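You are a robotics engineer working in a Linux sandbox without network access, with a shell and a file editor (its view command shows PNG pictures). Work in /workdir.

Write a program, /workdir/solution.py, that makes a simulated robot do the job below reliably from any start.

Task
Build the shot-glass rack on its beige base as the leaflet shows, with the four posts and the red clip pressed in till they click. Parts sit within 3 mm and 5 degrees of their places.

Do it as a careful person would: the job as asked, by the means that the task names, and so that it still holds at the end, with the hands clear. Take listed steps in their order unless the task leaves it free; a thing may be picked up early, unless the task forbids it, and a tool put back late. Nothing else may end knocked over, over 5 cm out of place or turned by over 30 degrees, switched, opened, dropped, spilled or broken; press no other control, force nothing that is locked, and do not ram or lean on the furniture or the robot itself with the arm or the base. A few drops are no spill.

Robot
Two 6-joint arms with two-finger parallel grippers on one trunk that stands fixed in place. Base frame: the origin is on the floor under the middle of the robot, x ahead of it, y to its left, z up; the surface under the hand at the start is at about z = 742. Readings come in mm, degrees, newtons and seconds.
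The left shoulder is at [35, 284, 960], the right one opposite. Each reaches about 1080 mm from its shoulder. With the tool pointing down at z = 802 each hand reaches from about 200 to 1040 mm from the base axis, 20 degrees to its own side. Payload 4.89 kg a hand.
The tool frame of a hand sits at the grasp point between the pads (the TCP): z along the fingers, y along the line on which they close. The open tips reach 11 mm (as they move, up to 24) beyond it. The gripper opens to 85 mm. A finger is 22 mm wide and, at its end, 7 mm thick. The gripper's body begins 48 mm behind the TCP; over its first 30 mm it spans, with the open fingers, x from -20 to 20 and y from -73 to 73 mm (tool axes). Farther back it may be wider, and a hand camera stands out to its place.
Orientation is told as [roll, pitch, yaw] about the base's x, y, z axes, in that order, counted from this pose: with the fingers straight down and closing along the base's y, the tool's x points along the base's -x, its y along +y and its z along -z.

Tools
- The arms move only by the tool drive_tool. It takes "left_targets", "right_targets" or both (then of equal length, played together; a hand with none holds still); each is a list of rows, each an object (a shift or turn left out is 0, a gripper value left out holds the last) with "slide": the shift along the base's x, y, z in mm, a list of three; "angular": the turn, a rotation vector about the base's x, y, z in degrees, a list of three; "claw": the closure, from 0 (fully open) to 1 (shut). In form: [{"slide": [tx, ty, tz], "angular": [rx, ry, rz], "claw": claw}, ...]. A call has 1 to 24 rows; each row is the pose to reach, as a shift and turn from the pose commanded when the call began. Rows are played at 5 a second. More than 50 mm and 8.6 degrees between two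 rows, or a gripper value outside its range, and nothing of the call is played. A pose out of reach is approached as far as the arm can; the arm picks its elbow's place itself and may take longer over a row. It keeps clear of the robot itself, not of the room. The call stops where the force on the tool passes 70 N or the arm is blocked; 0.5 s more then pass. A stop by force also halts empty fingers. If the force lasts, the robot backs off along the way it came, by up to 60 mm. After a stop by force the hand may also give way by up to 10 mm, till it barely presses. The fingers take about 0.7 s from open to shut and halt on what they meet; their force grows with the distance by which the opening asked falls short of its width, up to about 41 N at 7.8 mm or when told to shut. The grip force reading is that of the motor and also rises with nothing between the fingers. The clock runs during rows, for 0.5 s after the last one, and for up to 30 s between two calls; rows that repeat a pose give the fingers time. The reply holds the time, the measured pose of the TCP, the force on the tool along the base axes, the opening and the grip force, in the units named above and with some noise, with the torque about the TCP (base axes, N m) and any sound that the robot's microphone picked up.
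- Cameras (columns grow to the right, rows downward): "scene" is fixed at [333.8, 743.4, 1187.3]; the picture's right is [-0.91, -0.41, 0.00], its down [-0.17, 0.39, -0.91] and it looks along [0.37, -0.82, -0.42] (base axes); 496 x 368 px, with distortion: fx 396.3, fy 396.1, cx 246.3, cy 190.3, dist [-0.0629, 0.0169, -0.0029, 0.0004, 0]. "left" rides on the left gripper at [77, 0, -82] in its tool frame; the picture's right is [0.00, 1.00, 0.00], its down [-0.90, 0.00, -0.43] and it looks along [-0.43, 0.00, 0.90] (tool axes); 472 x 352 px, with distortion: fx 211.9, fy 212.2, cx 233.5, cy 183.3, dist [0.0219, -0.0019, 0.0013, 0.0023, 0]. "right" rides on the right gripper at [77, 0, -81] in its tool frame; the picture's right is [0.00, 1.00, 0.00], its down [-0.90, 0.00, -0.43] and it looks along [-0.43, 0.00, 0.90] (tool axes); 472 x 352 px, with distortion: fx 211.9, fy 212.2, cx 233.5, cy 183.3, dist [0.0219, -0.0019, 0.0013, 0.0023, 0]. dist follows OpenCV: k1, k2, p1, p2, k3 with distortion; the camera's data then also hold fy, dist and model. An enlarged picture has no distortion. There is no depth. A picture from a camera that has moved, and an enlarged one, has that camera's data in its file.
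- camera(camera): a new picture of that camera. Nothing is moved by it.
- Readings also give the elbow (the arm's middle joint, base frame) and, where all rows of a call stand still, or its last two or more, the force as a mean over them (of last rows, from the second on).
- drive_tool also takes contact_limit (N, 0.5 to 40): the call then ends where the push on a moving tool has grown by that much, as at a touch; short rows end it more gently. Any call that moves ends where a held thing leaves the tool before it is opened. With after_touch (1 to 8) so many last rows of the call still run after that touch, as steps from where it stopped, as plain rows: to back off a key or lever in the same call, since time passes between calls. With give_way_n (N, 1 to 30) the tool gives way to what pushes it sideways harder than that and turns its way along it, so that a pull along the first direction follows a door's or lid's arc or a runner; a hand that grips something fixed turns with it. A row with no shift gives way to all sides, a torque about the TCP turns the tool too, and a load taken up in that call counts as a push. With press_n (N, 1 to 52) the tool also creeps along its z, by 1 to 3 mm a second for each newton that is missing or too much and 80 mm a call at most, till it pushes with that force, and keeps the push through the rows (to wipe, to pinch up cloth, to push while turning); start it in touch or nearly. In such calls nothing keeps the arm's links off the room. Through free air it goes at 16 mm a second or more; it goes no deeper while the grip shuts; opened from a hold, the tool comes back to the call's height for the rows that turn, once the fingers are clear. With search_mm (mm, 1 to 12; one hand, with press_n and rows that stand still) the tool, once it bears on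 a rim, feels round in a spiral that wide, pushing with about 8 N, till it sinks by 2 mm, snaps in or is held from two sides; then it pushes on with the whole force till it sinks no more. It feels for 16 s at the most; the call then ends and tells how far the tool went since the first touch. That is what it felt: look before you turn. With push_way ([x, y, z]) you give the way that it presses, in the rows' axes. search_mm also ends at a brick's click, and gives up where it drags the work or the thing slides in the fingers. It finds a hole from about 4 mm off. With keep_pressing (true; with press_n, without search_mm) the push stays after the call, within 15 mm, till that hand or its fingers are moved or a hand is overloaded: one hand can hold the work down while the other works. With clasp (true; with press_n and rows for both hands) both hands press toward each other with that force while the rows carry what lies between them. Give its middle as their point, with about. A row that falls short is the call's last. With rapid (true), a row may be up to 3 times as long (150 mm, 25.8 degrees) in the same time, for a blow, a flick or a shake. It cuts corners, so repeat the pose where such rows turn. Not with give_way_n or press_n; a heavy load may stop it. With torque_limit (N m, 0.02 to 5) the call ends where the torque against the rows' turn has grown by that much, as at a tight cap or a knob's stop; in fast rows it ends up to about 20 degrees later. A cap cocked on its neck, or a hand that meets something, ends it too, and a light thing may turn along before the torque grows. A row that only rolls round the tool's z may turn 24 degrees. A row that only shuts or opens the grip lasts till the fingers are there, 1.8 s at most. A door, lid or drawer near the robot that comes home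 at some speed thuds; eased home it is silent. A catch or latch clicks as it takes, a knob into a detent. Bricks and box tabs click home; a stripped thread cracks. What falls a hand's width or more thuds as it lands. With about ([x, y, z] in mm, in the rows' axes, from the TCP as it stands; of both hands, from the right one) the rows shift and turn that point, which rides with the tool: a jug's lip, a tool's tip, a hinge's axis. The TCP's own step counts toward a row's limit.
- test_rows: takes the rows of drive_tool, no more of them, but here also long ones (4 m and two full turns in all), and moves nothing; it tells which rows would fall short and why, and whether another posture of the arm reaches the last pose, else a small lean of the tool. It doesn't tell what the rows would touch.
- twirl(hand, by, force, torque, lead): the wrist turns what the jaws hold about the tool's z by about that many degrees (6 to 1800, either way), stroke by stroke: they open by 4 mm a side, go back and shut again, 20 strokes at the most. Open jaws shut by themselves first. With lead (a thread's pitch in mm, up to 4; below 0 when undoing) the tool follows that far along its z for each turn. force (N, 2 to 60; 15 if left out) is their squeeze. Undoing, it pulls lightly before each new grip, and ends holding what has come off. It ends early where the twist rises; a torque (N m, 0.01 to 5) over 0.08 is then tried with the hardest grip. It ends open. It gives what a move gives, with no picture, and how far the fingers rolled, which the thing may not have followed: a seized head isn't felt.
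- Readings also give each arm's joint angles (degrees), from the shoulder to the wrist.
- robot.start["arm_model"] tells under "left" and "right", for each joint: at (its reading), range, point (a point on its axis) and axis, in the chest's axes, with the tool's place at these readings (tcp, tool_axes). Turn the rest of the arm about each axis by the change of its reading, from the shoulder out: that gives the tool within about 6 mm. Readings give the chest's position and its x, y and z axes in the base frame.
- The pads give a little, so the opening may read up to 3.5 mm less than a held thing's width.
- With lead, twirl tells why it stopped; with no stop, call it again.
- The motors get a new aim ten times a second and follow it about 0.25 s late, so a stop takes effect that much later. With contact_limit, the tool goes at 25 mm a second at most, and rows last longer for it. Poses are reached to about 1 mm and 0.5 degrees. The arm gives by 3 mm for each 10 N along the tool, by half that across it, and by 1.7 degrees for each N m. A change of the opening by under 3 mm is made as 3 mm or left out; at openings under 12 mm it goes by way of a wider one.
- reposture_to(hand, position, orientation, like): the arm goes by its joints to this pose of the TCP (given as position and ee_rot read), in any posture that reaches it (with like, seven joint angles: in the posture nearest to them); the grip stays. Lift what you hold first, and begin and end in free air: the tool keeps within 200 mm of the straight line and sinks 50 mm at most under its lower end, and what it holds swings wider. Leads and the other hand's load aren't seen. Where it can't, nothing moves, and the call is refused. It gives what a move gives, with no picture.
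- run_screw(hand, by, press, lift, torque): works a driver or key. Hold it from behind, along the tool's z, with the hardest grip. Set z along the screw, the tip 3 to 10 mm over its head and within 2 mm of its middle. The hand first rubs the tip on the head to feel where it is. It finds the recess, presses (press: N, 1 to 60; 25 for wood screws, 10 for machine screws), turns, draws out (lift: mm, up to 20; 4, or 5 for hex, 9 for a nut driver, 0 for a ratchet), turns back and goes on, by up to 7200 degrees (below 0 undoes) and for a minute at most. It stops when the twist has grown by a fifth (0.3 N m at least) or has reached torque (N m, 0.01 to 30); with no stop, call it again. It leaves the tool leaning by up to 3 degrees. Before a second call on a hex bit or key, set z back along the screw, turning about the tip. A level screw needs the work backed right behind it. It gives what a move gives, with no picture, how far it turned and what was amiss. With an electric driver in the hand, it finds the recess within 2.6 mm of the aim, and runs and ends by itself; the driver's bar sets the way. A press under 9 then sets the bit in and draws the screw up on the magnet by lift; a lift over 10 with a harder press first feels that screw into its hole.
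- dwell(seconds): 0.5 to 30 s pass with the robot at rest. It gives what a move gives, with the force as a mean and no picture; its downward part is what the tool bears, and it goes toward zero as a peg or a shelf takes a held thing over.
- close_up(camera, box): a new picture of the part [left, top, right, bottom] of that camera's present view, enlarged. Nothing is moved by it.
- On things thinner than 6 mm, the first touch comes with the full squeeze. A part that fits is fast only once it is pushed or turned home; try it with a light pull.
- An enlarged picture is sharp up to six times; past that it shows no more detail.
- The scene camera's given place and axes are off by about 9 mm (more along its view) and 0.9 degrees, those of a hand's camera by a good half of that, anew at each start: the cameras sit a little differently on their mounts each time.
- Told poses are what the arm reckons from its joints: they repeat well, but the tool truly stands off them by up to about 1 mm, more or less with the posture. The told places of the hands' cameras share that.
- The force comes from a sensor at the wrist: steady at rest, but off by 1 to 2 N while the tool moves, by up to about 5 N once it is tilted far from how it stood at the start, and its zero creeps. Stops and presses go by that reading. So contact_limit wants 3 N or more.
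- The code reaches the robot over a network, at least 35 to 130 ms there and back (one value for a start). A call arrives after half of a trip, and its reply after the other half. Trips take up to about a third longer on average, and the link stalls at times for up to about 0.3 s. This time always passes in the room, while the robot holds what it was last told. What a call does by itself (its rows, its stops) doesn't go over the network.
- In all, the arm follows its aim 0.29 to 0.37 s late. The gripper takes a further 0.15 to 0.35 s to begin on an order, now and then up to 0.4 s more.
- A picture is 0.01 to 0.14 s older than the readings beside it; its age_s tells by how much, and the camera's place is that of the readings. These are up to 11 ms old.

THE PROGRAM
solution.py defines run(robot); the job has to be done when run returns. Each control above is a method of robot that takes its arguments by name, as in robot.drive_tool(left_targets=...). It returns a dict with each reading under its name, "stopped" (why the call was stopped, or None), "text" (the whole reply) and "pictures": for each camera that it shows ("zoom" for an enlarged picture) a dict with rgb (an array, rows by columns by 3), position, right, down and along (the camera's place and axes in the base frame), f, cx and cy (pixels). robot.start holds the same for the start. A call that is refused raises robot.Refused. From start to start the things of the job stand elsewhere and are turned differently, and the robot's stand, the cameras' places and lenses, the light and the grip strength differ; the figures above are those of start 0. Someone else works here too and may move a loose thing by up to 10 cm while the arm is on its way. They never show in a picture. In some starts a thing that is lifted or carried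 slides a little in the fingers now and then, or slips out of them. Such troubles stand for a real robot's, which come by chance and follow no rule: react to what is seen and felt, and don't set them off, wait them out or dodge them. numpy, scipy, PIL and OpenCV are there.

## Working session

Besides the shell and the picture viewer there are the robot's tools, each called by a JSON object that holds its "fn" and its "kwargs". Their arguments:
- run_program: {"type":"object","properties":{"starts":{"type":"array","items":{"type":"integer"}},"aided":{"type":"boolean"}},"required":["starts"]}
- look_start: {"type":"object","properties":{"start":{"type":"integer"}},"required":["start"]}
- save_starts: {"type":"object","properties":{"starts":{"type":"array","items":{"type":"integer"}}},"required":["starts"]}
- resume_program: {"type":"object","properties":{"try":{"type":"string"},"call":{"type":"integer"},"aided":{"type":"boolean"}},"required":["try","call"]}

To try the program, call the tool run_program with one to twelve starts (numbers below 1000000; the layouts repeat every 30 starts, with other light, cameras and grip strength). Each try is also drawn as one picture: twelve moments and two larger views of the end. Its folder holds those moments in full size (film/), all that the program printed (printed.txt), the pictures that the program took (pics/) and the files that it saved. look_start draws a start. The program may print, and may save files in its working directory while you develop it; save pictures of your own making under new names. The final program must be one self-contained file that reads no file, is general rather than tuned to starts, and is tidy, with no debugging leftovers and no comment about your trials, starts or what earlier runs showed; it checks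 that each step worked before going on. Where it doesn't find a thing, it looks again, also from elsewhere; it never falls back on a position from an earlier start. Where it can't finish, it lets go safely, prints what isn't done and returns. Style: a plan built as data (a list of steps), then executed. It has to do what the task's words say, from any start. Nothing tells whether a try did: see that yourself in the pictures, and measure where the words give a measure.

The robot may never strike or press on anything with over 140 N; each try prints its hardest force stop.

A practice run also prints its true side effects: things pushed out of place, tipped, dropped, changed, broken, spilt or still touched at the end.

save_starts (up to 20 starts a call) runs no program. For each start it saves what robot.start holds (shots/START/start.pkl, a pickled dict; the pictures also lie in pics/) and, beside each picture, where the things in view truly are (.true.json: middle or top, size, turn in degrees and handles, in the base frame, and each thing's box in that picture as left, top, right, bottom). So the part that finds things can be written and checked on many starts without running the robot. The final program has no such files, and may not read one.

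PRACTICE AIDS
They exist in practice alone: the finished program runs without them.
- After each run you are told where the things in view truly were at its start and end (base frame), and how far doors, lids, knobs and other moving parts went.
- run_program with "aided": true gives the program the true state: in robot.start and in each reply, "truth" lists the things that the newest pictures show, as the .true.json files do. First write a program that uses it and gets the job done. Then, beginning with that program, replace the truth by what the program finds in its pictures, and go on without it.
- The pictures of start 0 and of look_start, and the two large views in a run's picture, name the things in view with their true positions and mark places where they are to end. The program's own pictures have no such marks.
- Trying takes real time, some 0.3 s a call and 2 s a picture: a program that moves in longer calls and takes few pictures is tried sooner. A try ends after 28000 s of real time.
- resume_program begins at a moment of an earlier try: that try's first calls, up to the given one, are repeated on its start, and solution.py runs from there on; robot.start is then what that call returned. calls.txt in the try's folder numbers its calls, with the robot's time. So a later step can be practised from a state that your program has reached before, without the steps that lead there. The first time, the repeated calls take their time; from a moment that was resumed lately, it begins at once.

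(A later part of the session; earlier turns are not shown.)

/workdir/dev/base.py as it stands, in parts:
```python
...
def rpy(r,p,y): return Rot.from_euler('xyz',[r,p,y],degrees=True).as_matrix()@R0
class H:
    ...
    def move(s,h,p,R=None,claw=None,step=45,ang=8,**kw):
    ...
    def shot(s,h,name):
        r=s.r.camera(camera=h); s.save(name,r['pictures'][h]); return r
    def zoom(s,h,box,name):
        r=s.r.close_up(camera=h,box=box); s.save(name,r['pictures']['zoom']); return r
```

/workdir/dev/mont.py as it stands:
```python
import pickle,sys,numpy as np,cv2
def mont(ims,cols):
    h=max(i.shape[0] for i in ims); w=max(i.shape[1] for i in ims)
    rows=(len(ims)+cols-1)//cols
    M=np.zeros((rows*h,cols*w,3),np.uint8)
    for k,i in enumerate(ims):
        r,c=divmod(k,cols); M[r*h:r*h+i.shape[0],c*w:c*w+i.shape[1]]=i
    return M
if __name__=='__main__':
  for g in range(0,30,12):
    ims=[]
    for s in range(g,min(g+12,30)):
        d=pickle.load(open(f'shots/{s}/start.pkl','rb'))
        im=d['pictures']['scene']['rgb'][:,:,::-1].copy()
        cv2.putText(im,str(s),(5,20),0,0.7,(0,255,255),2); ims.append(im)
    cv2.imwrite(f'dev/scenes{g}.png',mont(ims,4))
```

{"fn": "run_program", "kwargs": {"starts": [0], "aided": true}}

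```text
start 0: the program ran to its end; ended at 4 s after 6 calls; force stops 0; side effects: none; picture: runs/004_start0/film.png
truly, at the start (base frame, mm): glass rack base middle [663.0, -22.0, 762.0], turned -83.0 degrees; long divider middle [627.0, -228.0, 771.0], turned 21.0 degrees; long divider middle [651.0, -291.0, 771.0], turned 21.0 degrees; long divider middle [687.0, -386.0, 771.0], turned 21.0 degrees; short divider middle [639.0, -259.0, 771.0], turned 21.0 degrees; short divider middle [663.0, -323.0, 771.0], turned 21.0 degrees; short divider middle [675.0, -355.0, 771.0], turned 21.0 degrees; short divider middle [699.0, -418.0, 771.0], turned 21.0 degrees; long rail middle [684.0, 162.0, 749.0], turned -6.0 degrees; short rail middle [630.0, 237.0, 749.0], turned -3.0 degrees; long rail middle [716.0, 283.0, 749.0], turned 0.0 degrees; short rail middle [639.0, 341.0, 749.0], turned 1.0 degrees; corner post middle [848.0, 84.0, 783.0], turned -91.0 degrees; corner post middle [847.0, 34.0, 783.0], turned -91.0 degrees; corner post middle [855.0, 216.0, 751.0], turned 62.0 degrees; corner post middle [846.0, -66.0, 783.0], turned -91.0 degrees
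truly, at the end (base frame, mm): glass rack base middle [663.0, -22.0, 762.0], turned -83.0 degrees; long divider middle [627.0, -228.0, 771.0], turned 21.0 degrees; long divider middle [651.0, -291.0, 771.0], turned 21.0 degrees; long divider middle [687.0, -386.0, 771.0], turned 21.0 degrees; short divider middle [639.0, -259.0, 771.0], turned 21.0 degrees; short divider middle [663.0, -323.0, 771.0], turned 21.0 degrees; short divider middle [675.0, -355.0, 771.0], turned 21.0 degrees; short divider middle [699.0, -418.0, 771.0], turned 21.0 degrees; long rail middle [684.0, 162.0, 749.0], turned -6.0 degrees; short rail middle [630.0, 237.0, 749.0], turned -3.0 degrees; long rail middle [716.0, 283.0, 749.0], turned 0.0 degrees; short rail middle [639.0, 341.0, 749.0], turned 1.0 degrees; corner post middle [848.0, 84.0, 783.0], turned -91.0 degrees; corner post middle [847.0, 34.0, 783.0], turned -91.0 degrees; corner post middle [855.0, 216.0, 751.0], turned 62.0 degrees; corner post middle [846.0, -66.0, 783.0], turned -91.0 degrees
0.e+00]), 'down': array([5.693e-01, 5.000e-04, 8.221e-01]), 'along': array([ 8.221e-01,  6.000e-04, -5.693e-01]), 'f': 373.5, 'cx': 234.3, 'cy': 216.0, 'age_s': 0.028, 'rgb': (351, 472, 3)}
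2.00 times; it has an f, cx and cy of its own
[{'name': 'glass rack base', 'centre': [663.0, -22.0, 762.0], 'size': [256.0, 218.0, 42.0], 'yaw': -83.0, 'tilt': 0, 'foot_top_z': [741.0, 783.0]}, {'name': 'long divider', 'centre': [627.0, -228.0, 771.0], 'size': [215.0, 4.0, 50.0], 'yaw': 21.0, 'tilt': 0, 'foot_top_z': [746.0, 796.0]}, {'name': 'long divider', 'centre': [651.0, -291.0, 771.0], 'size': [215.0, 4.0, 50.0], 'yaw': 21.0, 'tilt': 0, 'foot_top_z': [746.0, 796.0]}, {'name': 'long divider', 'centre': [687.0, -386.0, 771.0], 'size': [215.0, 4.0, 50.0], 'yaw': 21.0, 'tilt': 0, 'foot_top_z': [746.0, 796.0]}, {'name': 'short divider', 'centre': [639.0, -259.0, 771.0], 'size': [171.0, 4.0, 50.0], 'yaw': 21.0, 'tilt': 0, 'foot_top_z': [746.0, 796.0]}, {'name': 'short divider', 'centre': [663.0, -323.0, 771.0], 'size': [171.0, 4.0, 50.0], 'yaw': 21.0, 'tilt': 0, 'foot_top_z': [746.0, 796.0]}, {'name': 'short divider', 'centre': [675.0, -355.0, 771.0], 'size': [171.0, 4.0, 50.0], 'yaw': 21.0, 'tilt': 0, 'foot_top_z': [746.0, 796.0]}, {'name': 'short divider', 'centre': [699.0, -418.0, 771.0], 'size': [171.0, 4.0, 50.0], 'yaw': 21.0, 'tilt': 0, 'foot_top_z': [746.0, 796.0]}, {'name': 'long rail', 'centre': [684.0, 162.0, 749.0], 'size': [256.0, 22.0, 16.0], 'yaw': -6.0, 'tilt': 0, 'foot_top_z': [741.0, 757.0]}, {'name': 'short rail', 'centre': [630.0, 237.0, 749.0], 'size': [212.0, 22.0, 16.0], 'yaw': -3.0, 'tilt': 0, 'foot_top_z': [741.0, 757.0]}, {'name': 'long rail', 'centre': [716.0, 283.0, 749.0], 'size': [256.0, 22.0, 16.0], 'yaw': 0.0, 'tilt': 0, 'foot_top_z': [741.0, 757.0]}, {'name': 'short rail', 'centre': [639.0, 341.0, 749.0], 'size': [212.0, 22.0, 16.0], 'yaw': 1.0, 'tilt': 0, 'foot_top_z': [741.0, 757.0]}, {'name': 'corner post', 'centre': [848.0, 84.0, 783.0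], 'size': [20.0, 20.0, 71.0], 'yaw': -91.0, 'tilt': 0, 'foot_top_z': [747.0, 818.0]}, {'name': 'corner post', 'centre': [847.0, 34.0, 783.0], 'size': [20.0, 20.0, 71.0], 'yaw': -91.0, 'tilt': 0, 'foot_top_z': [747.0, 818.0]}, {'name': 'corner post', 'centre': [855.0, 216.0, 751.0], 'size': [20.0, 20.0, 71.0], 'yaw': 62.0, 'tilt': 90, 'foot_top_z': [741.0, 761.0]}, {'name': 'corner post', 'centre': [846.0, -66.0, 783.0], 'size': [20.0, 20.0, 71.0], 'yaw': -91.0, 'tilt': 0, 'foot_top_z': [747.0, 818.0]}]
```

```bash
cd /workdir; ls -R runs/004_start0; cut -c1-400 runs/004_start0/printed.txt; cat runs/004_start0/calls.txt
```

```text
runs/004_start0:
base.pkl
base.png
basez.pkl
basez.png
calls.txt
film
film.png
leaf.pkl
leaf.png
leafz.pkl
leafz.png
pics
printed.txt
solution.py

runs/004_start0/film:
00_0s.png
01_0s.png
02_0s.png
03_0s.png
04_0s.png
05_0s.png
06_4s.png
07_4s.png
08_4s.png
09_4s.png
10_4s.png
11_4s.png

runs/004_start0/pics:
000_left.json
000_left.png
000_right.json
000_right.png
000_scene.json
000_scene.png
002_left.json
002_left.png
003_zoom.json
003_zoom.png
005_left.json
005_left.png
006_zoom.json
006_zoom.png
[{'name': 'glass rack base', 'centre': [663.0, -22.0, 762.0], 'size': [256.0, 218.0, 42.0], 'yaw': -83.0, 'tilt': 0, 'foot_top_z': [741.0, 783.0]}, {'name': 'long divider', 'centre': [627.0, -228.0, 771.0], 'size': [215.0, 4.0, 50.0], 'yaw': 21.0, 'tilt': 0, 'foot_top_z': [746.0, 796.0]}, {'name': 'long divider', 'centre': [651.0, -291.0, 771.0], 'size': [215.0, 4.0, 50.0], 'yaw': 21.0, 'tilt': 0,
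t: 1.7
left_position: [720.0, 59.5, 1019.7]
left_ee_rot: [0.0, -29.7, 0.1]
left_force: [0.4, 0.0, -0.9]
left_ft_torque: [0.01, -0.02, -0.03]
left_finger_gap: 85.1
left_grasp_force: 0.1
left_joint angles: [21.8, 26.2, 0.0, 87.5, 141.7, 100.6, 19.2]
left_elbow: [231.9, 343.8, 1341.0]
right_position: [664.0, -385.7, 1043.1]
right_ee_rot: [0.0, 0.0, 0.0]
right_force: [-0.9, -0.4, -0.7]
right_ft_torque: [0.05, -0.13, -0.01]
right_finger_gap: 85.1
right_grasp_force: 0.0
right_joint angles: [-9.5, 14.7, 0.0, 88.0, 102.7, 90.0, -9.5]
right_elbow: [167.0, -431.0, 1371.0]
left joints allow a turn about the tool's z of: [190.0, -150.0]
chest position: [0.0, 0.0, 960.1]
chest axes: [[1.0, -0.0001, -0.0001], [0.0001, 1.0, 0.0], [0.0001, 0.0, 1.0]]
dict_keys(['stopped', 'text', 't', 'left_position', 'left_ee_rot', 'left_force', 'left_ft_torque', 'left_finger_gap', 'left_grasp_force', 'left_joint angles', 'left_elbow', 'right_position', 'right_ee_rot', 'right_force', 'right_ft_torque', 'right_finger_gap', 'right_grasp_force', 'right_joint angles', 'right_elbow', "left joints allow a turn about the tool's z of", 'chest position', 'chest axes',
dict_keys([])
taken
1.76 times; it has an f, cx and cy of its own
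{'position': array([ 613. ,   60.1, 1051.5]), 'right': array([-8.e-04,  1.e+00, -0.e+00]), 'down': array([5.693e-01, 5.000e-04, 8.221e-01]), 'along': array([ 8.221e-01,  6.000e-04, -5.693e-01]), 'f': 373.5, 'cx': 234.3, 'cy': 216.0, 'age_s': 0.028, 'rgb': (351, 472, 3)}
2.00 times; it has an f, cx and cy of its own
[{'name': 'glass rack base', 'centre': [663.0, -22.0, 762.0], 'size': [256.0, 218.0, 42.0], 'yaw': -83.0, 'tilt': 0, 'foot_top_z': [741.0, 783.0]}, {'name': 'long divider', 'centre': [627.0, -228.0, 771.0], 'size': [215.0, 4.0, 50.0], 'yaw': 21.0, 'tilt': 0, 'foot_top_z': [746.0, 796.0]}, {'name': 'long divider', 'centre': [651.0, -291.0, 771.0], 'size': [215.0, 4.0, 50.0], 'yaw': 21.0, 'tilt': 0,
1 1.7 s drive_tool
2 1.8 s camera
3 1.9 s close_up
4 4.2 s drive_tool
5 4.3 s camera
6 4.4 s close_up
```

View /workdir/runs/004_start0/film.png

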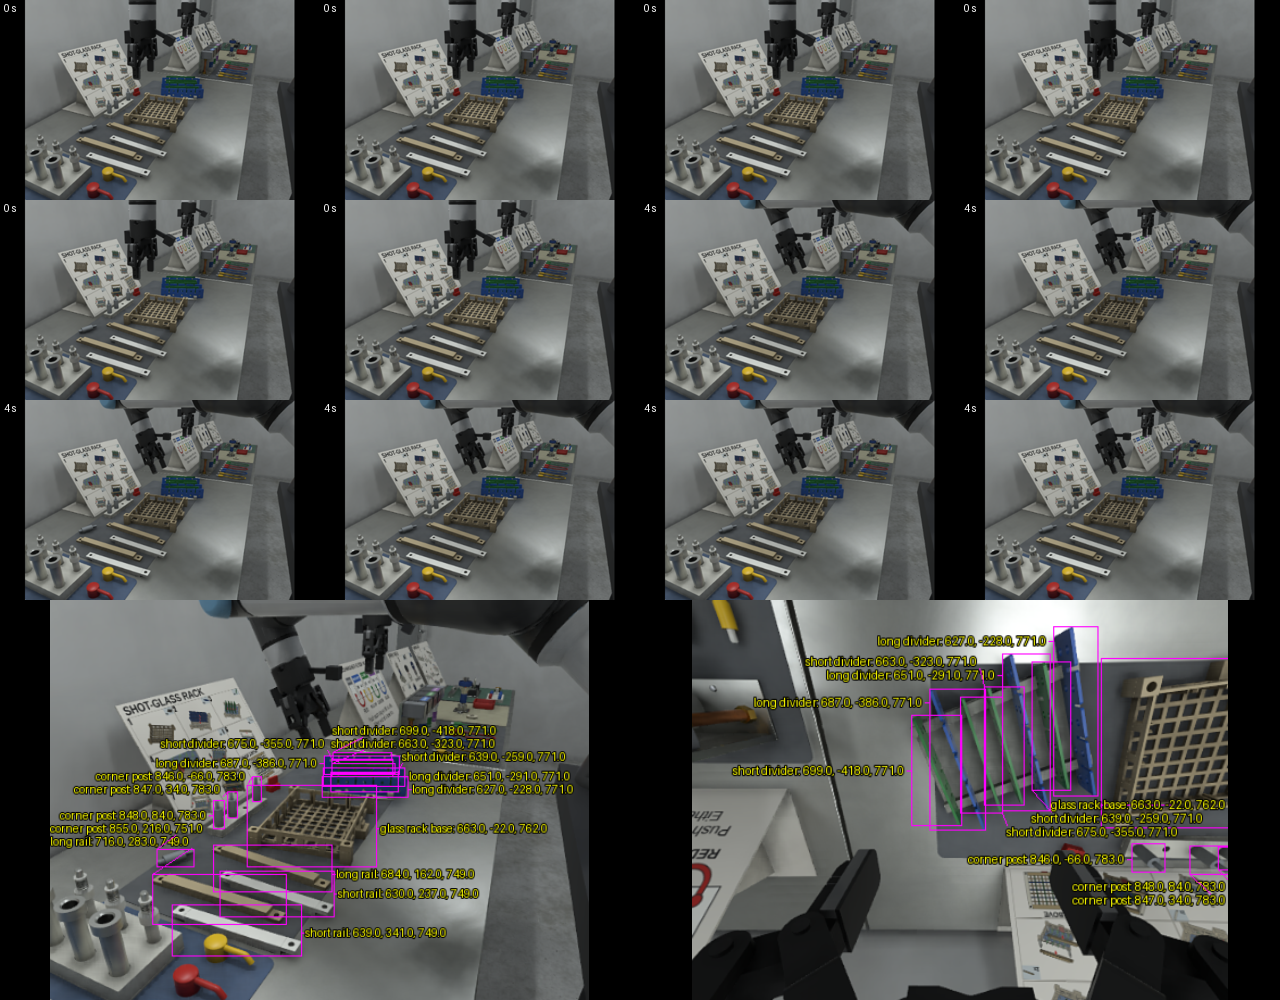

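```bash
cd /workdir; cat > dev/m.py <<'E'
import sys,cv2,numpy as np
sys.path.insert(0,'/workdir/dev')
from mont import mont
# usage: m.py out cols scale rot files...
out,cols,sc,rot=sys.argv[1],int(sys.argv[2]),float(sys.argv[3]),int(sys.argv[4])
ims=[]
for f in sys.argv[5:]:
    i=cv2.imread(f)
    if rot: i=cv2.rotate(i,cv2.ROTATE_180)
    i=cv2.resize(i,None,fx=sc,fy=sc,interpolation=cv2.INTER_CUBIC)
    cv2.putText(i,f.split('/')[-1][:-4],(4,14),0,0.5,(0,255,255),1)
    ims.append(i)
cv2.imwrite(out,mont(ims,cols))
E
python3 dev/m.py dev/v.png 2 1.7 1 runs/004_start0/{leaf,leafz,base,basez}.png
```

```text
(no output)
```

View /workdir/dev/v.png

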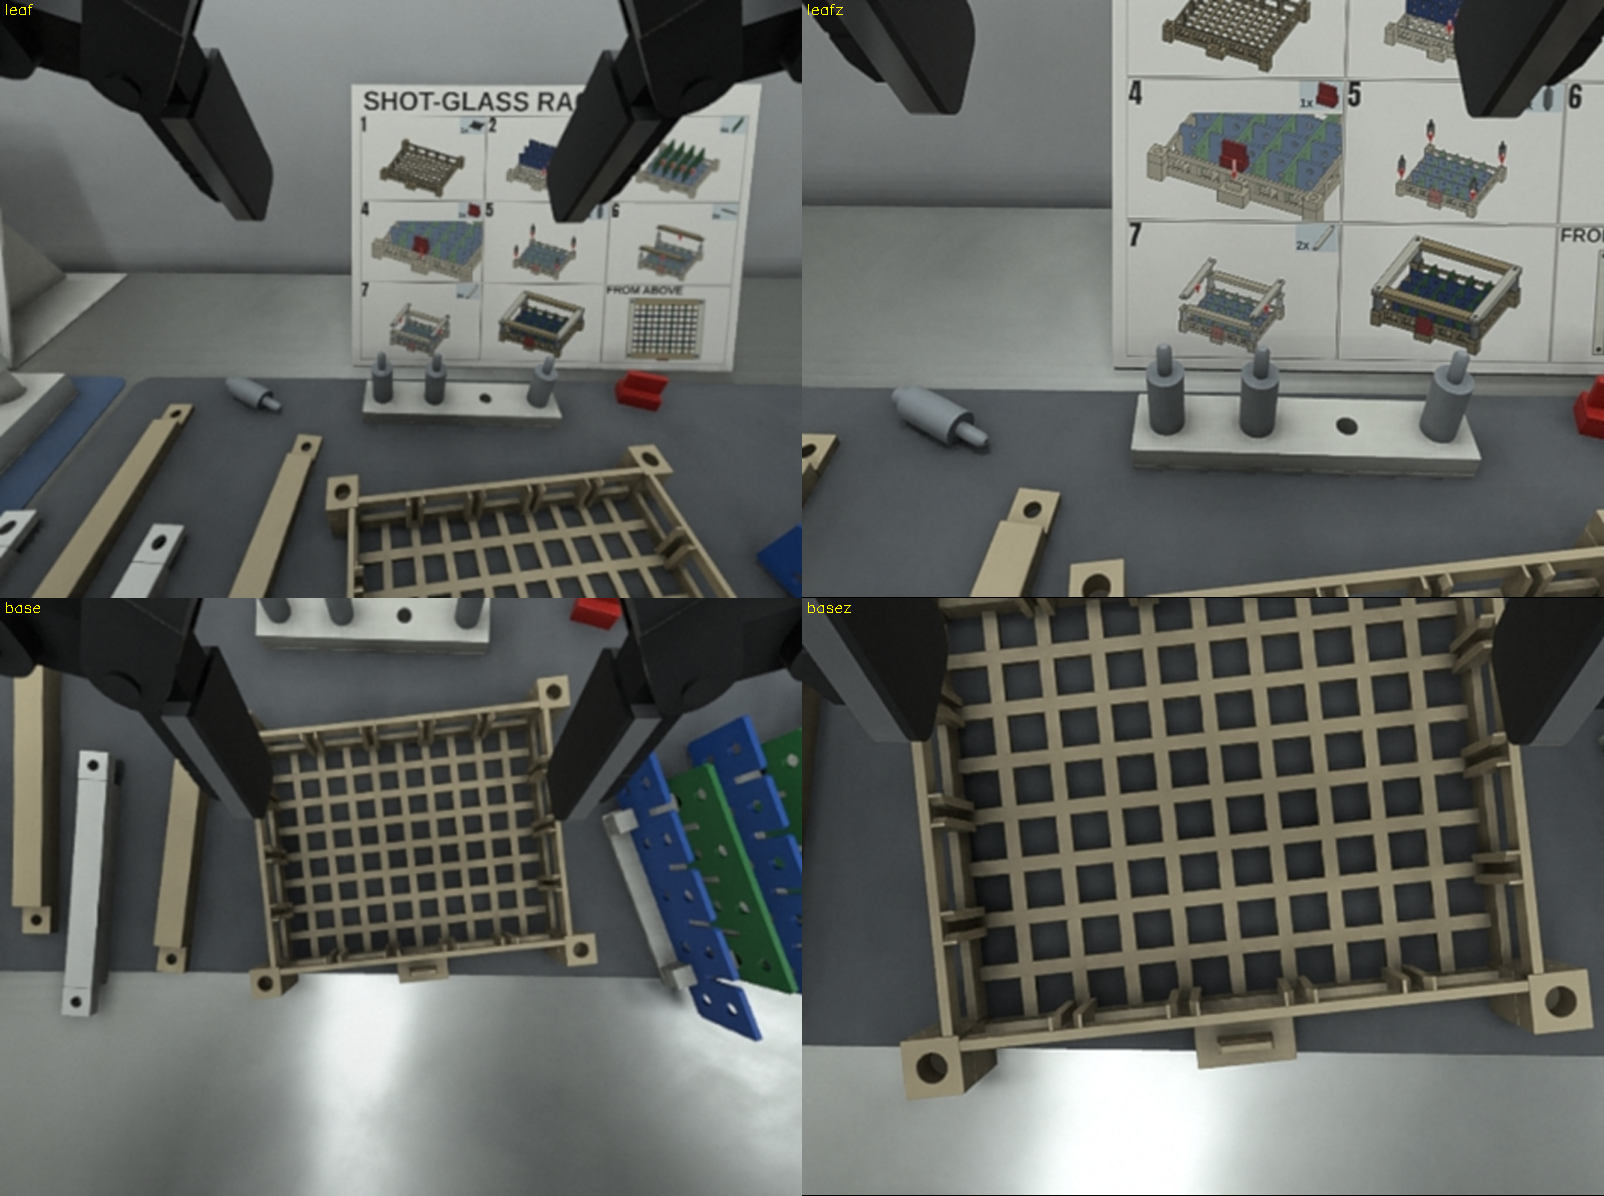

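```bash
cd /workdir; cat >> dev/base.py <<'E'
def proj(pic,P):
    d=np.atleast_2d(np.array(P,float))-pic['position']
    z=d@pic['along']; x=d@pic['right']/z; y=d@pic['down']/z
    if 'dist' in pic:
        k1,k2,p1,p2,k3=pic['dist']; r2=x*x+y*y; g=1+k1*r2+k2*r2*r2
        x,y=x*g+2*p1*x*y+p2*(r2+2*x*x), y*g+p1*(r2+2*y*y)+2*p2*x*y
    return np.c_[pic['f']*x+pic['cx'],pic.get('fy',pic['f'])*y+pic['cy']]
def aim(h,hand,P,dist,yaw,pitch,off=0):
    """put the camera at dist from P, P on optical axis (off degrees above)"""
    R=rpy(0,pitch,yaw)
    a=np.radians(25.5-off)
    al=R@np.array([-np.sin(a),0,np.cos(a)])
    cam=np.array(P)-al*dist
    return h.move(hand,cam-R@np.array([77,0,-82]),R)
def zoomat(h,hand,P,z,name):
    pic=h.r.camera(camera=hand)['pictures'][hand]
    u,v=proj(pic,P)[0]; w,hh=236/z,176/z
    u=np.clip(u,w,472-w); v=np.clip(v,hh,352-hh)
    return h.zoom(hand,[u-w,v-hh,u+w,v+hh],name)
E
cat dev/base.py > solution.py; cat >> solution.py <<'E'
def run(robot):
    h=H(robot)
    h.move('right',[600,-450,1050])
    r=h.move('left',[760,-20,1060],rpy(0,-45,0))
    r=h.shot('left','leaf'); pic=r['pictures']['left']
    for i,z in enumerate([960,880,805]):
        for j,y in enumerate([55,-45,-140]):
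            x=905+(z-742)*0.42
            zoomat(h,'left',[x,y,z],3,f'L{i}{j}')
    aim(h,'left',[850,-130,750],200,0,0); zoomat(h,'left',[850,-130,750],3.5,'clip0')
    aim(h,'left',[850,-130,750],200,0,25); zoomat(h,'left',[850,-130,750],3.5,'clip1')
    aim(h,'left',[850,-130,750],230,0,-35); zoomat(h,'left',[850,-130,750],3.5,'clip2')
    aim(h,'left',[850,-130,750],250,-70,-25); zoomat(h,'left',[850,-130,750],3.5,'clip3')
    aim(h,'left',[855,216,750],200,0,25); zoomat(h,'left',[855,216,750],2.5,'post0')
    aim(h,'left',[855,216,750],200,-28,-10); zoomat(h,'left',[855,216,750],2.5,'post1')
    aim(h,'left',[560,-35,770],200,7,-20); zoomat(h,'left',[560,-35,770],3,'tab0')
    aim(h,'left',[560,-35,770],200,7,25); zoomat(h,'left',[560,-35,770],3,'tab1')
    aim(h,'left',[560,-35,770],220,-83,-25); zoomat(h,'left',[560,-35,770],3,'tab2')
    aim(h,'left',[663,-22,770],250,-83,-25); h.shot('left','b2'); zoomat(h,'left',[675,-125,770],3,'b2z')
    aim(h,'left',[663,-22,770],250,7,-25); h.shot('left','b3'); zoomat(h,'left',[750,-10,770],3,'b3z')
    aim(h,'left',[627,-228,771],230,-69,-25); h.shot('left','d0'); zoomat(h,'left',[627,-228,771],2,'d0z')
    aim(h,'left',[560,200,750],200,-90,-30); h.shot('left','r0'); zoomat(h,'left',[550,200,750],2.5,'r0z')
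    aim(h,'left',[560,200,750],200,0,-30); h.shot('left','r1'); zoomat(h,'left',[550,200,750],2.5,'r1z')
    h.move('left',[600,300,1050],rpy(0,0,0))
    aim(h,'right',[699,-418,771],230,111,-25); h.shot('right','d1'); zoomat(h,'right',[699,-418,771],2,'d1z')
    aim(h,'right',[663,-323,771],230,21,25); h.shot('right','d2'); zoomat(h,'right',[663,-323,771],2,'d2z')
E
```

```text
(no output)
```

{"fn": "run_program", "kwargs": {"starts": [0]}}

```text
start 0: the program ran to its end; ended at 54 s after 77 calls; force stops 0; side effects: none; picture: runs/005_start0/film.png
truly, at the start (base frame, mm): glass rack base middle [663.0, -22.0, 762.0], turned -83.0 degrees; long divider middle [627.0, -228.0, 771.0], turned 21.0 degrees; long divider middle [651.0, -291.0, 771.0], turned 21.0 degrees; long divider middle [687.0, -386.0, 771.0], turned 21.0 degrees; short divider middle [639.0, -259.0, 771.0], turned 21.0 degrees; short divider middle [663.0, -323.0, 771.0], turned 21.0 degrees; short divider middle [675.0, -355.0, 771.0], turned 21.0 degrees; short divider middle [699.0, -418.0, 771.0], turned 21.0 degrees; long rail middle [684.0, 162.0, 749.0], turned -6.0 degrees; short rail middle [630.0, 237.0, 749.0], turned -3.0 degrees; long rail middle [716.0, 283.0, 749.0], turned 0.0 degrees; short rail middle [639.0, 341.0, 749.0], turned 1.0 degrees; corner post middle [848.0, 84.0, 783.0], turned -91.0 degrees; corner post middle [847.0, 34.0, 783.0], turned -91.0 degrees; corner post middle [855.0, 216.0, 751.0], turned 62.0 degrees; corner post middle [846.0, -66.0, 783.0], turned -91.0 degrees
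truly, at the end (base frame, mm): glass rack base middle [663.0, -22.0, 762.0], turned -83.0 degrees; long divider middle [627.0, -228.0, 771.0], turned 21.0 degrees; long divider middle [651.0, -291.0, 771.0], turned 21.0 degrees; long divider middle [687.0, -386.0, 771.0], turned 21.0 degrees; short divider middle [639.0, -259.0, 771.0], turned 21.0 degrees; short divider middle [663.0, -323.0, 771.0], turned 21.0 degrees; short divider middle [675.0, -355.0, 771.0], turned 21.0 degrees; short divider middle [699.0, -418.0, 771.0], turned 21.0 degrees; long rail middle [684.0, 162.0, 749.0], turned -6.0 degrees; short rail middle [630.0, 237.0, 749.0], turned -3.0 degrees; long rail middle [716.0, 283.0, 749.0], turned 0.0 degrees; short rail middle [639.0, 341.0, 749.0], turned 1.0 degrees; corner post middle [848.0, 84.0, 783.0], turned -91.0 degrees; corner post middle [847.0, 34.0, 783.0], turned -91.0 degrees; corner post middle [855.0, 216.0, 751.0], turned 62.0 degrees; corner post middle [846.0, -66.0, 783.0], turned -91.0 degrees
```

```bash
cd /workdir; python3 dev/m.py dev/v.png 3 1.3 1 runs/005_start0/L??.png;  python3 dev/m.py dev/v2.png 3 1.3 1 runs/005_start0/{clip?,post?,tab?}.png; python3 dev/m.py dev/v3.png 3 1.3 1 runs/005_start0/{b2z,b3z,d0z,d1z,d2z,r0z,r1z,d0,d1}.png
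```

```text
(no output)
```

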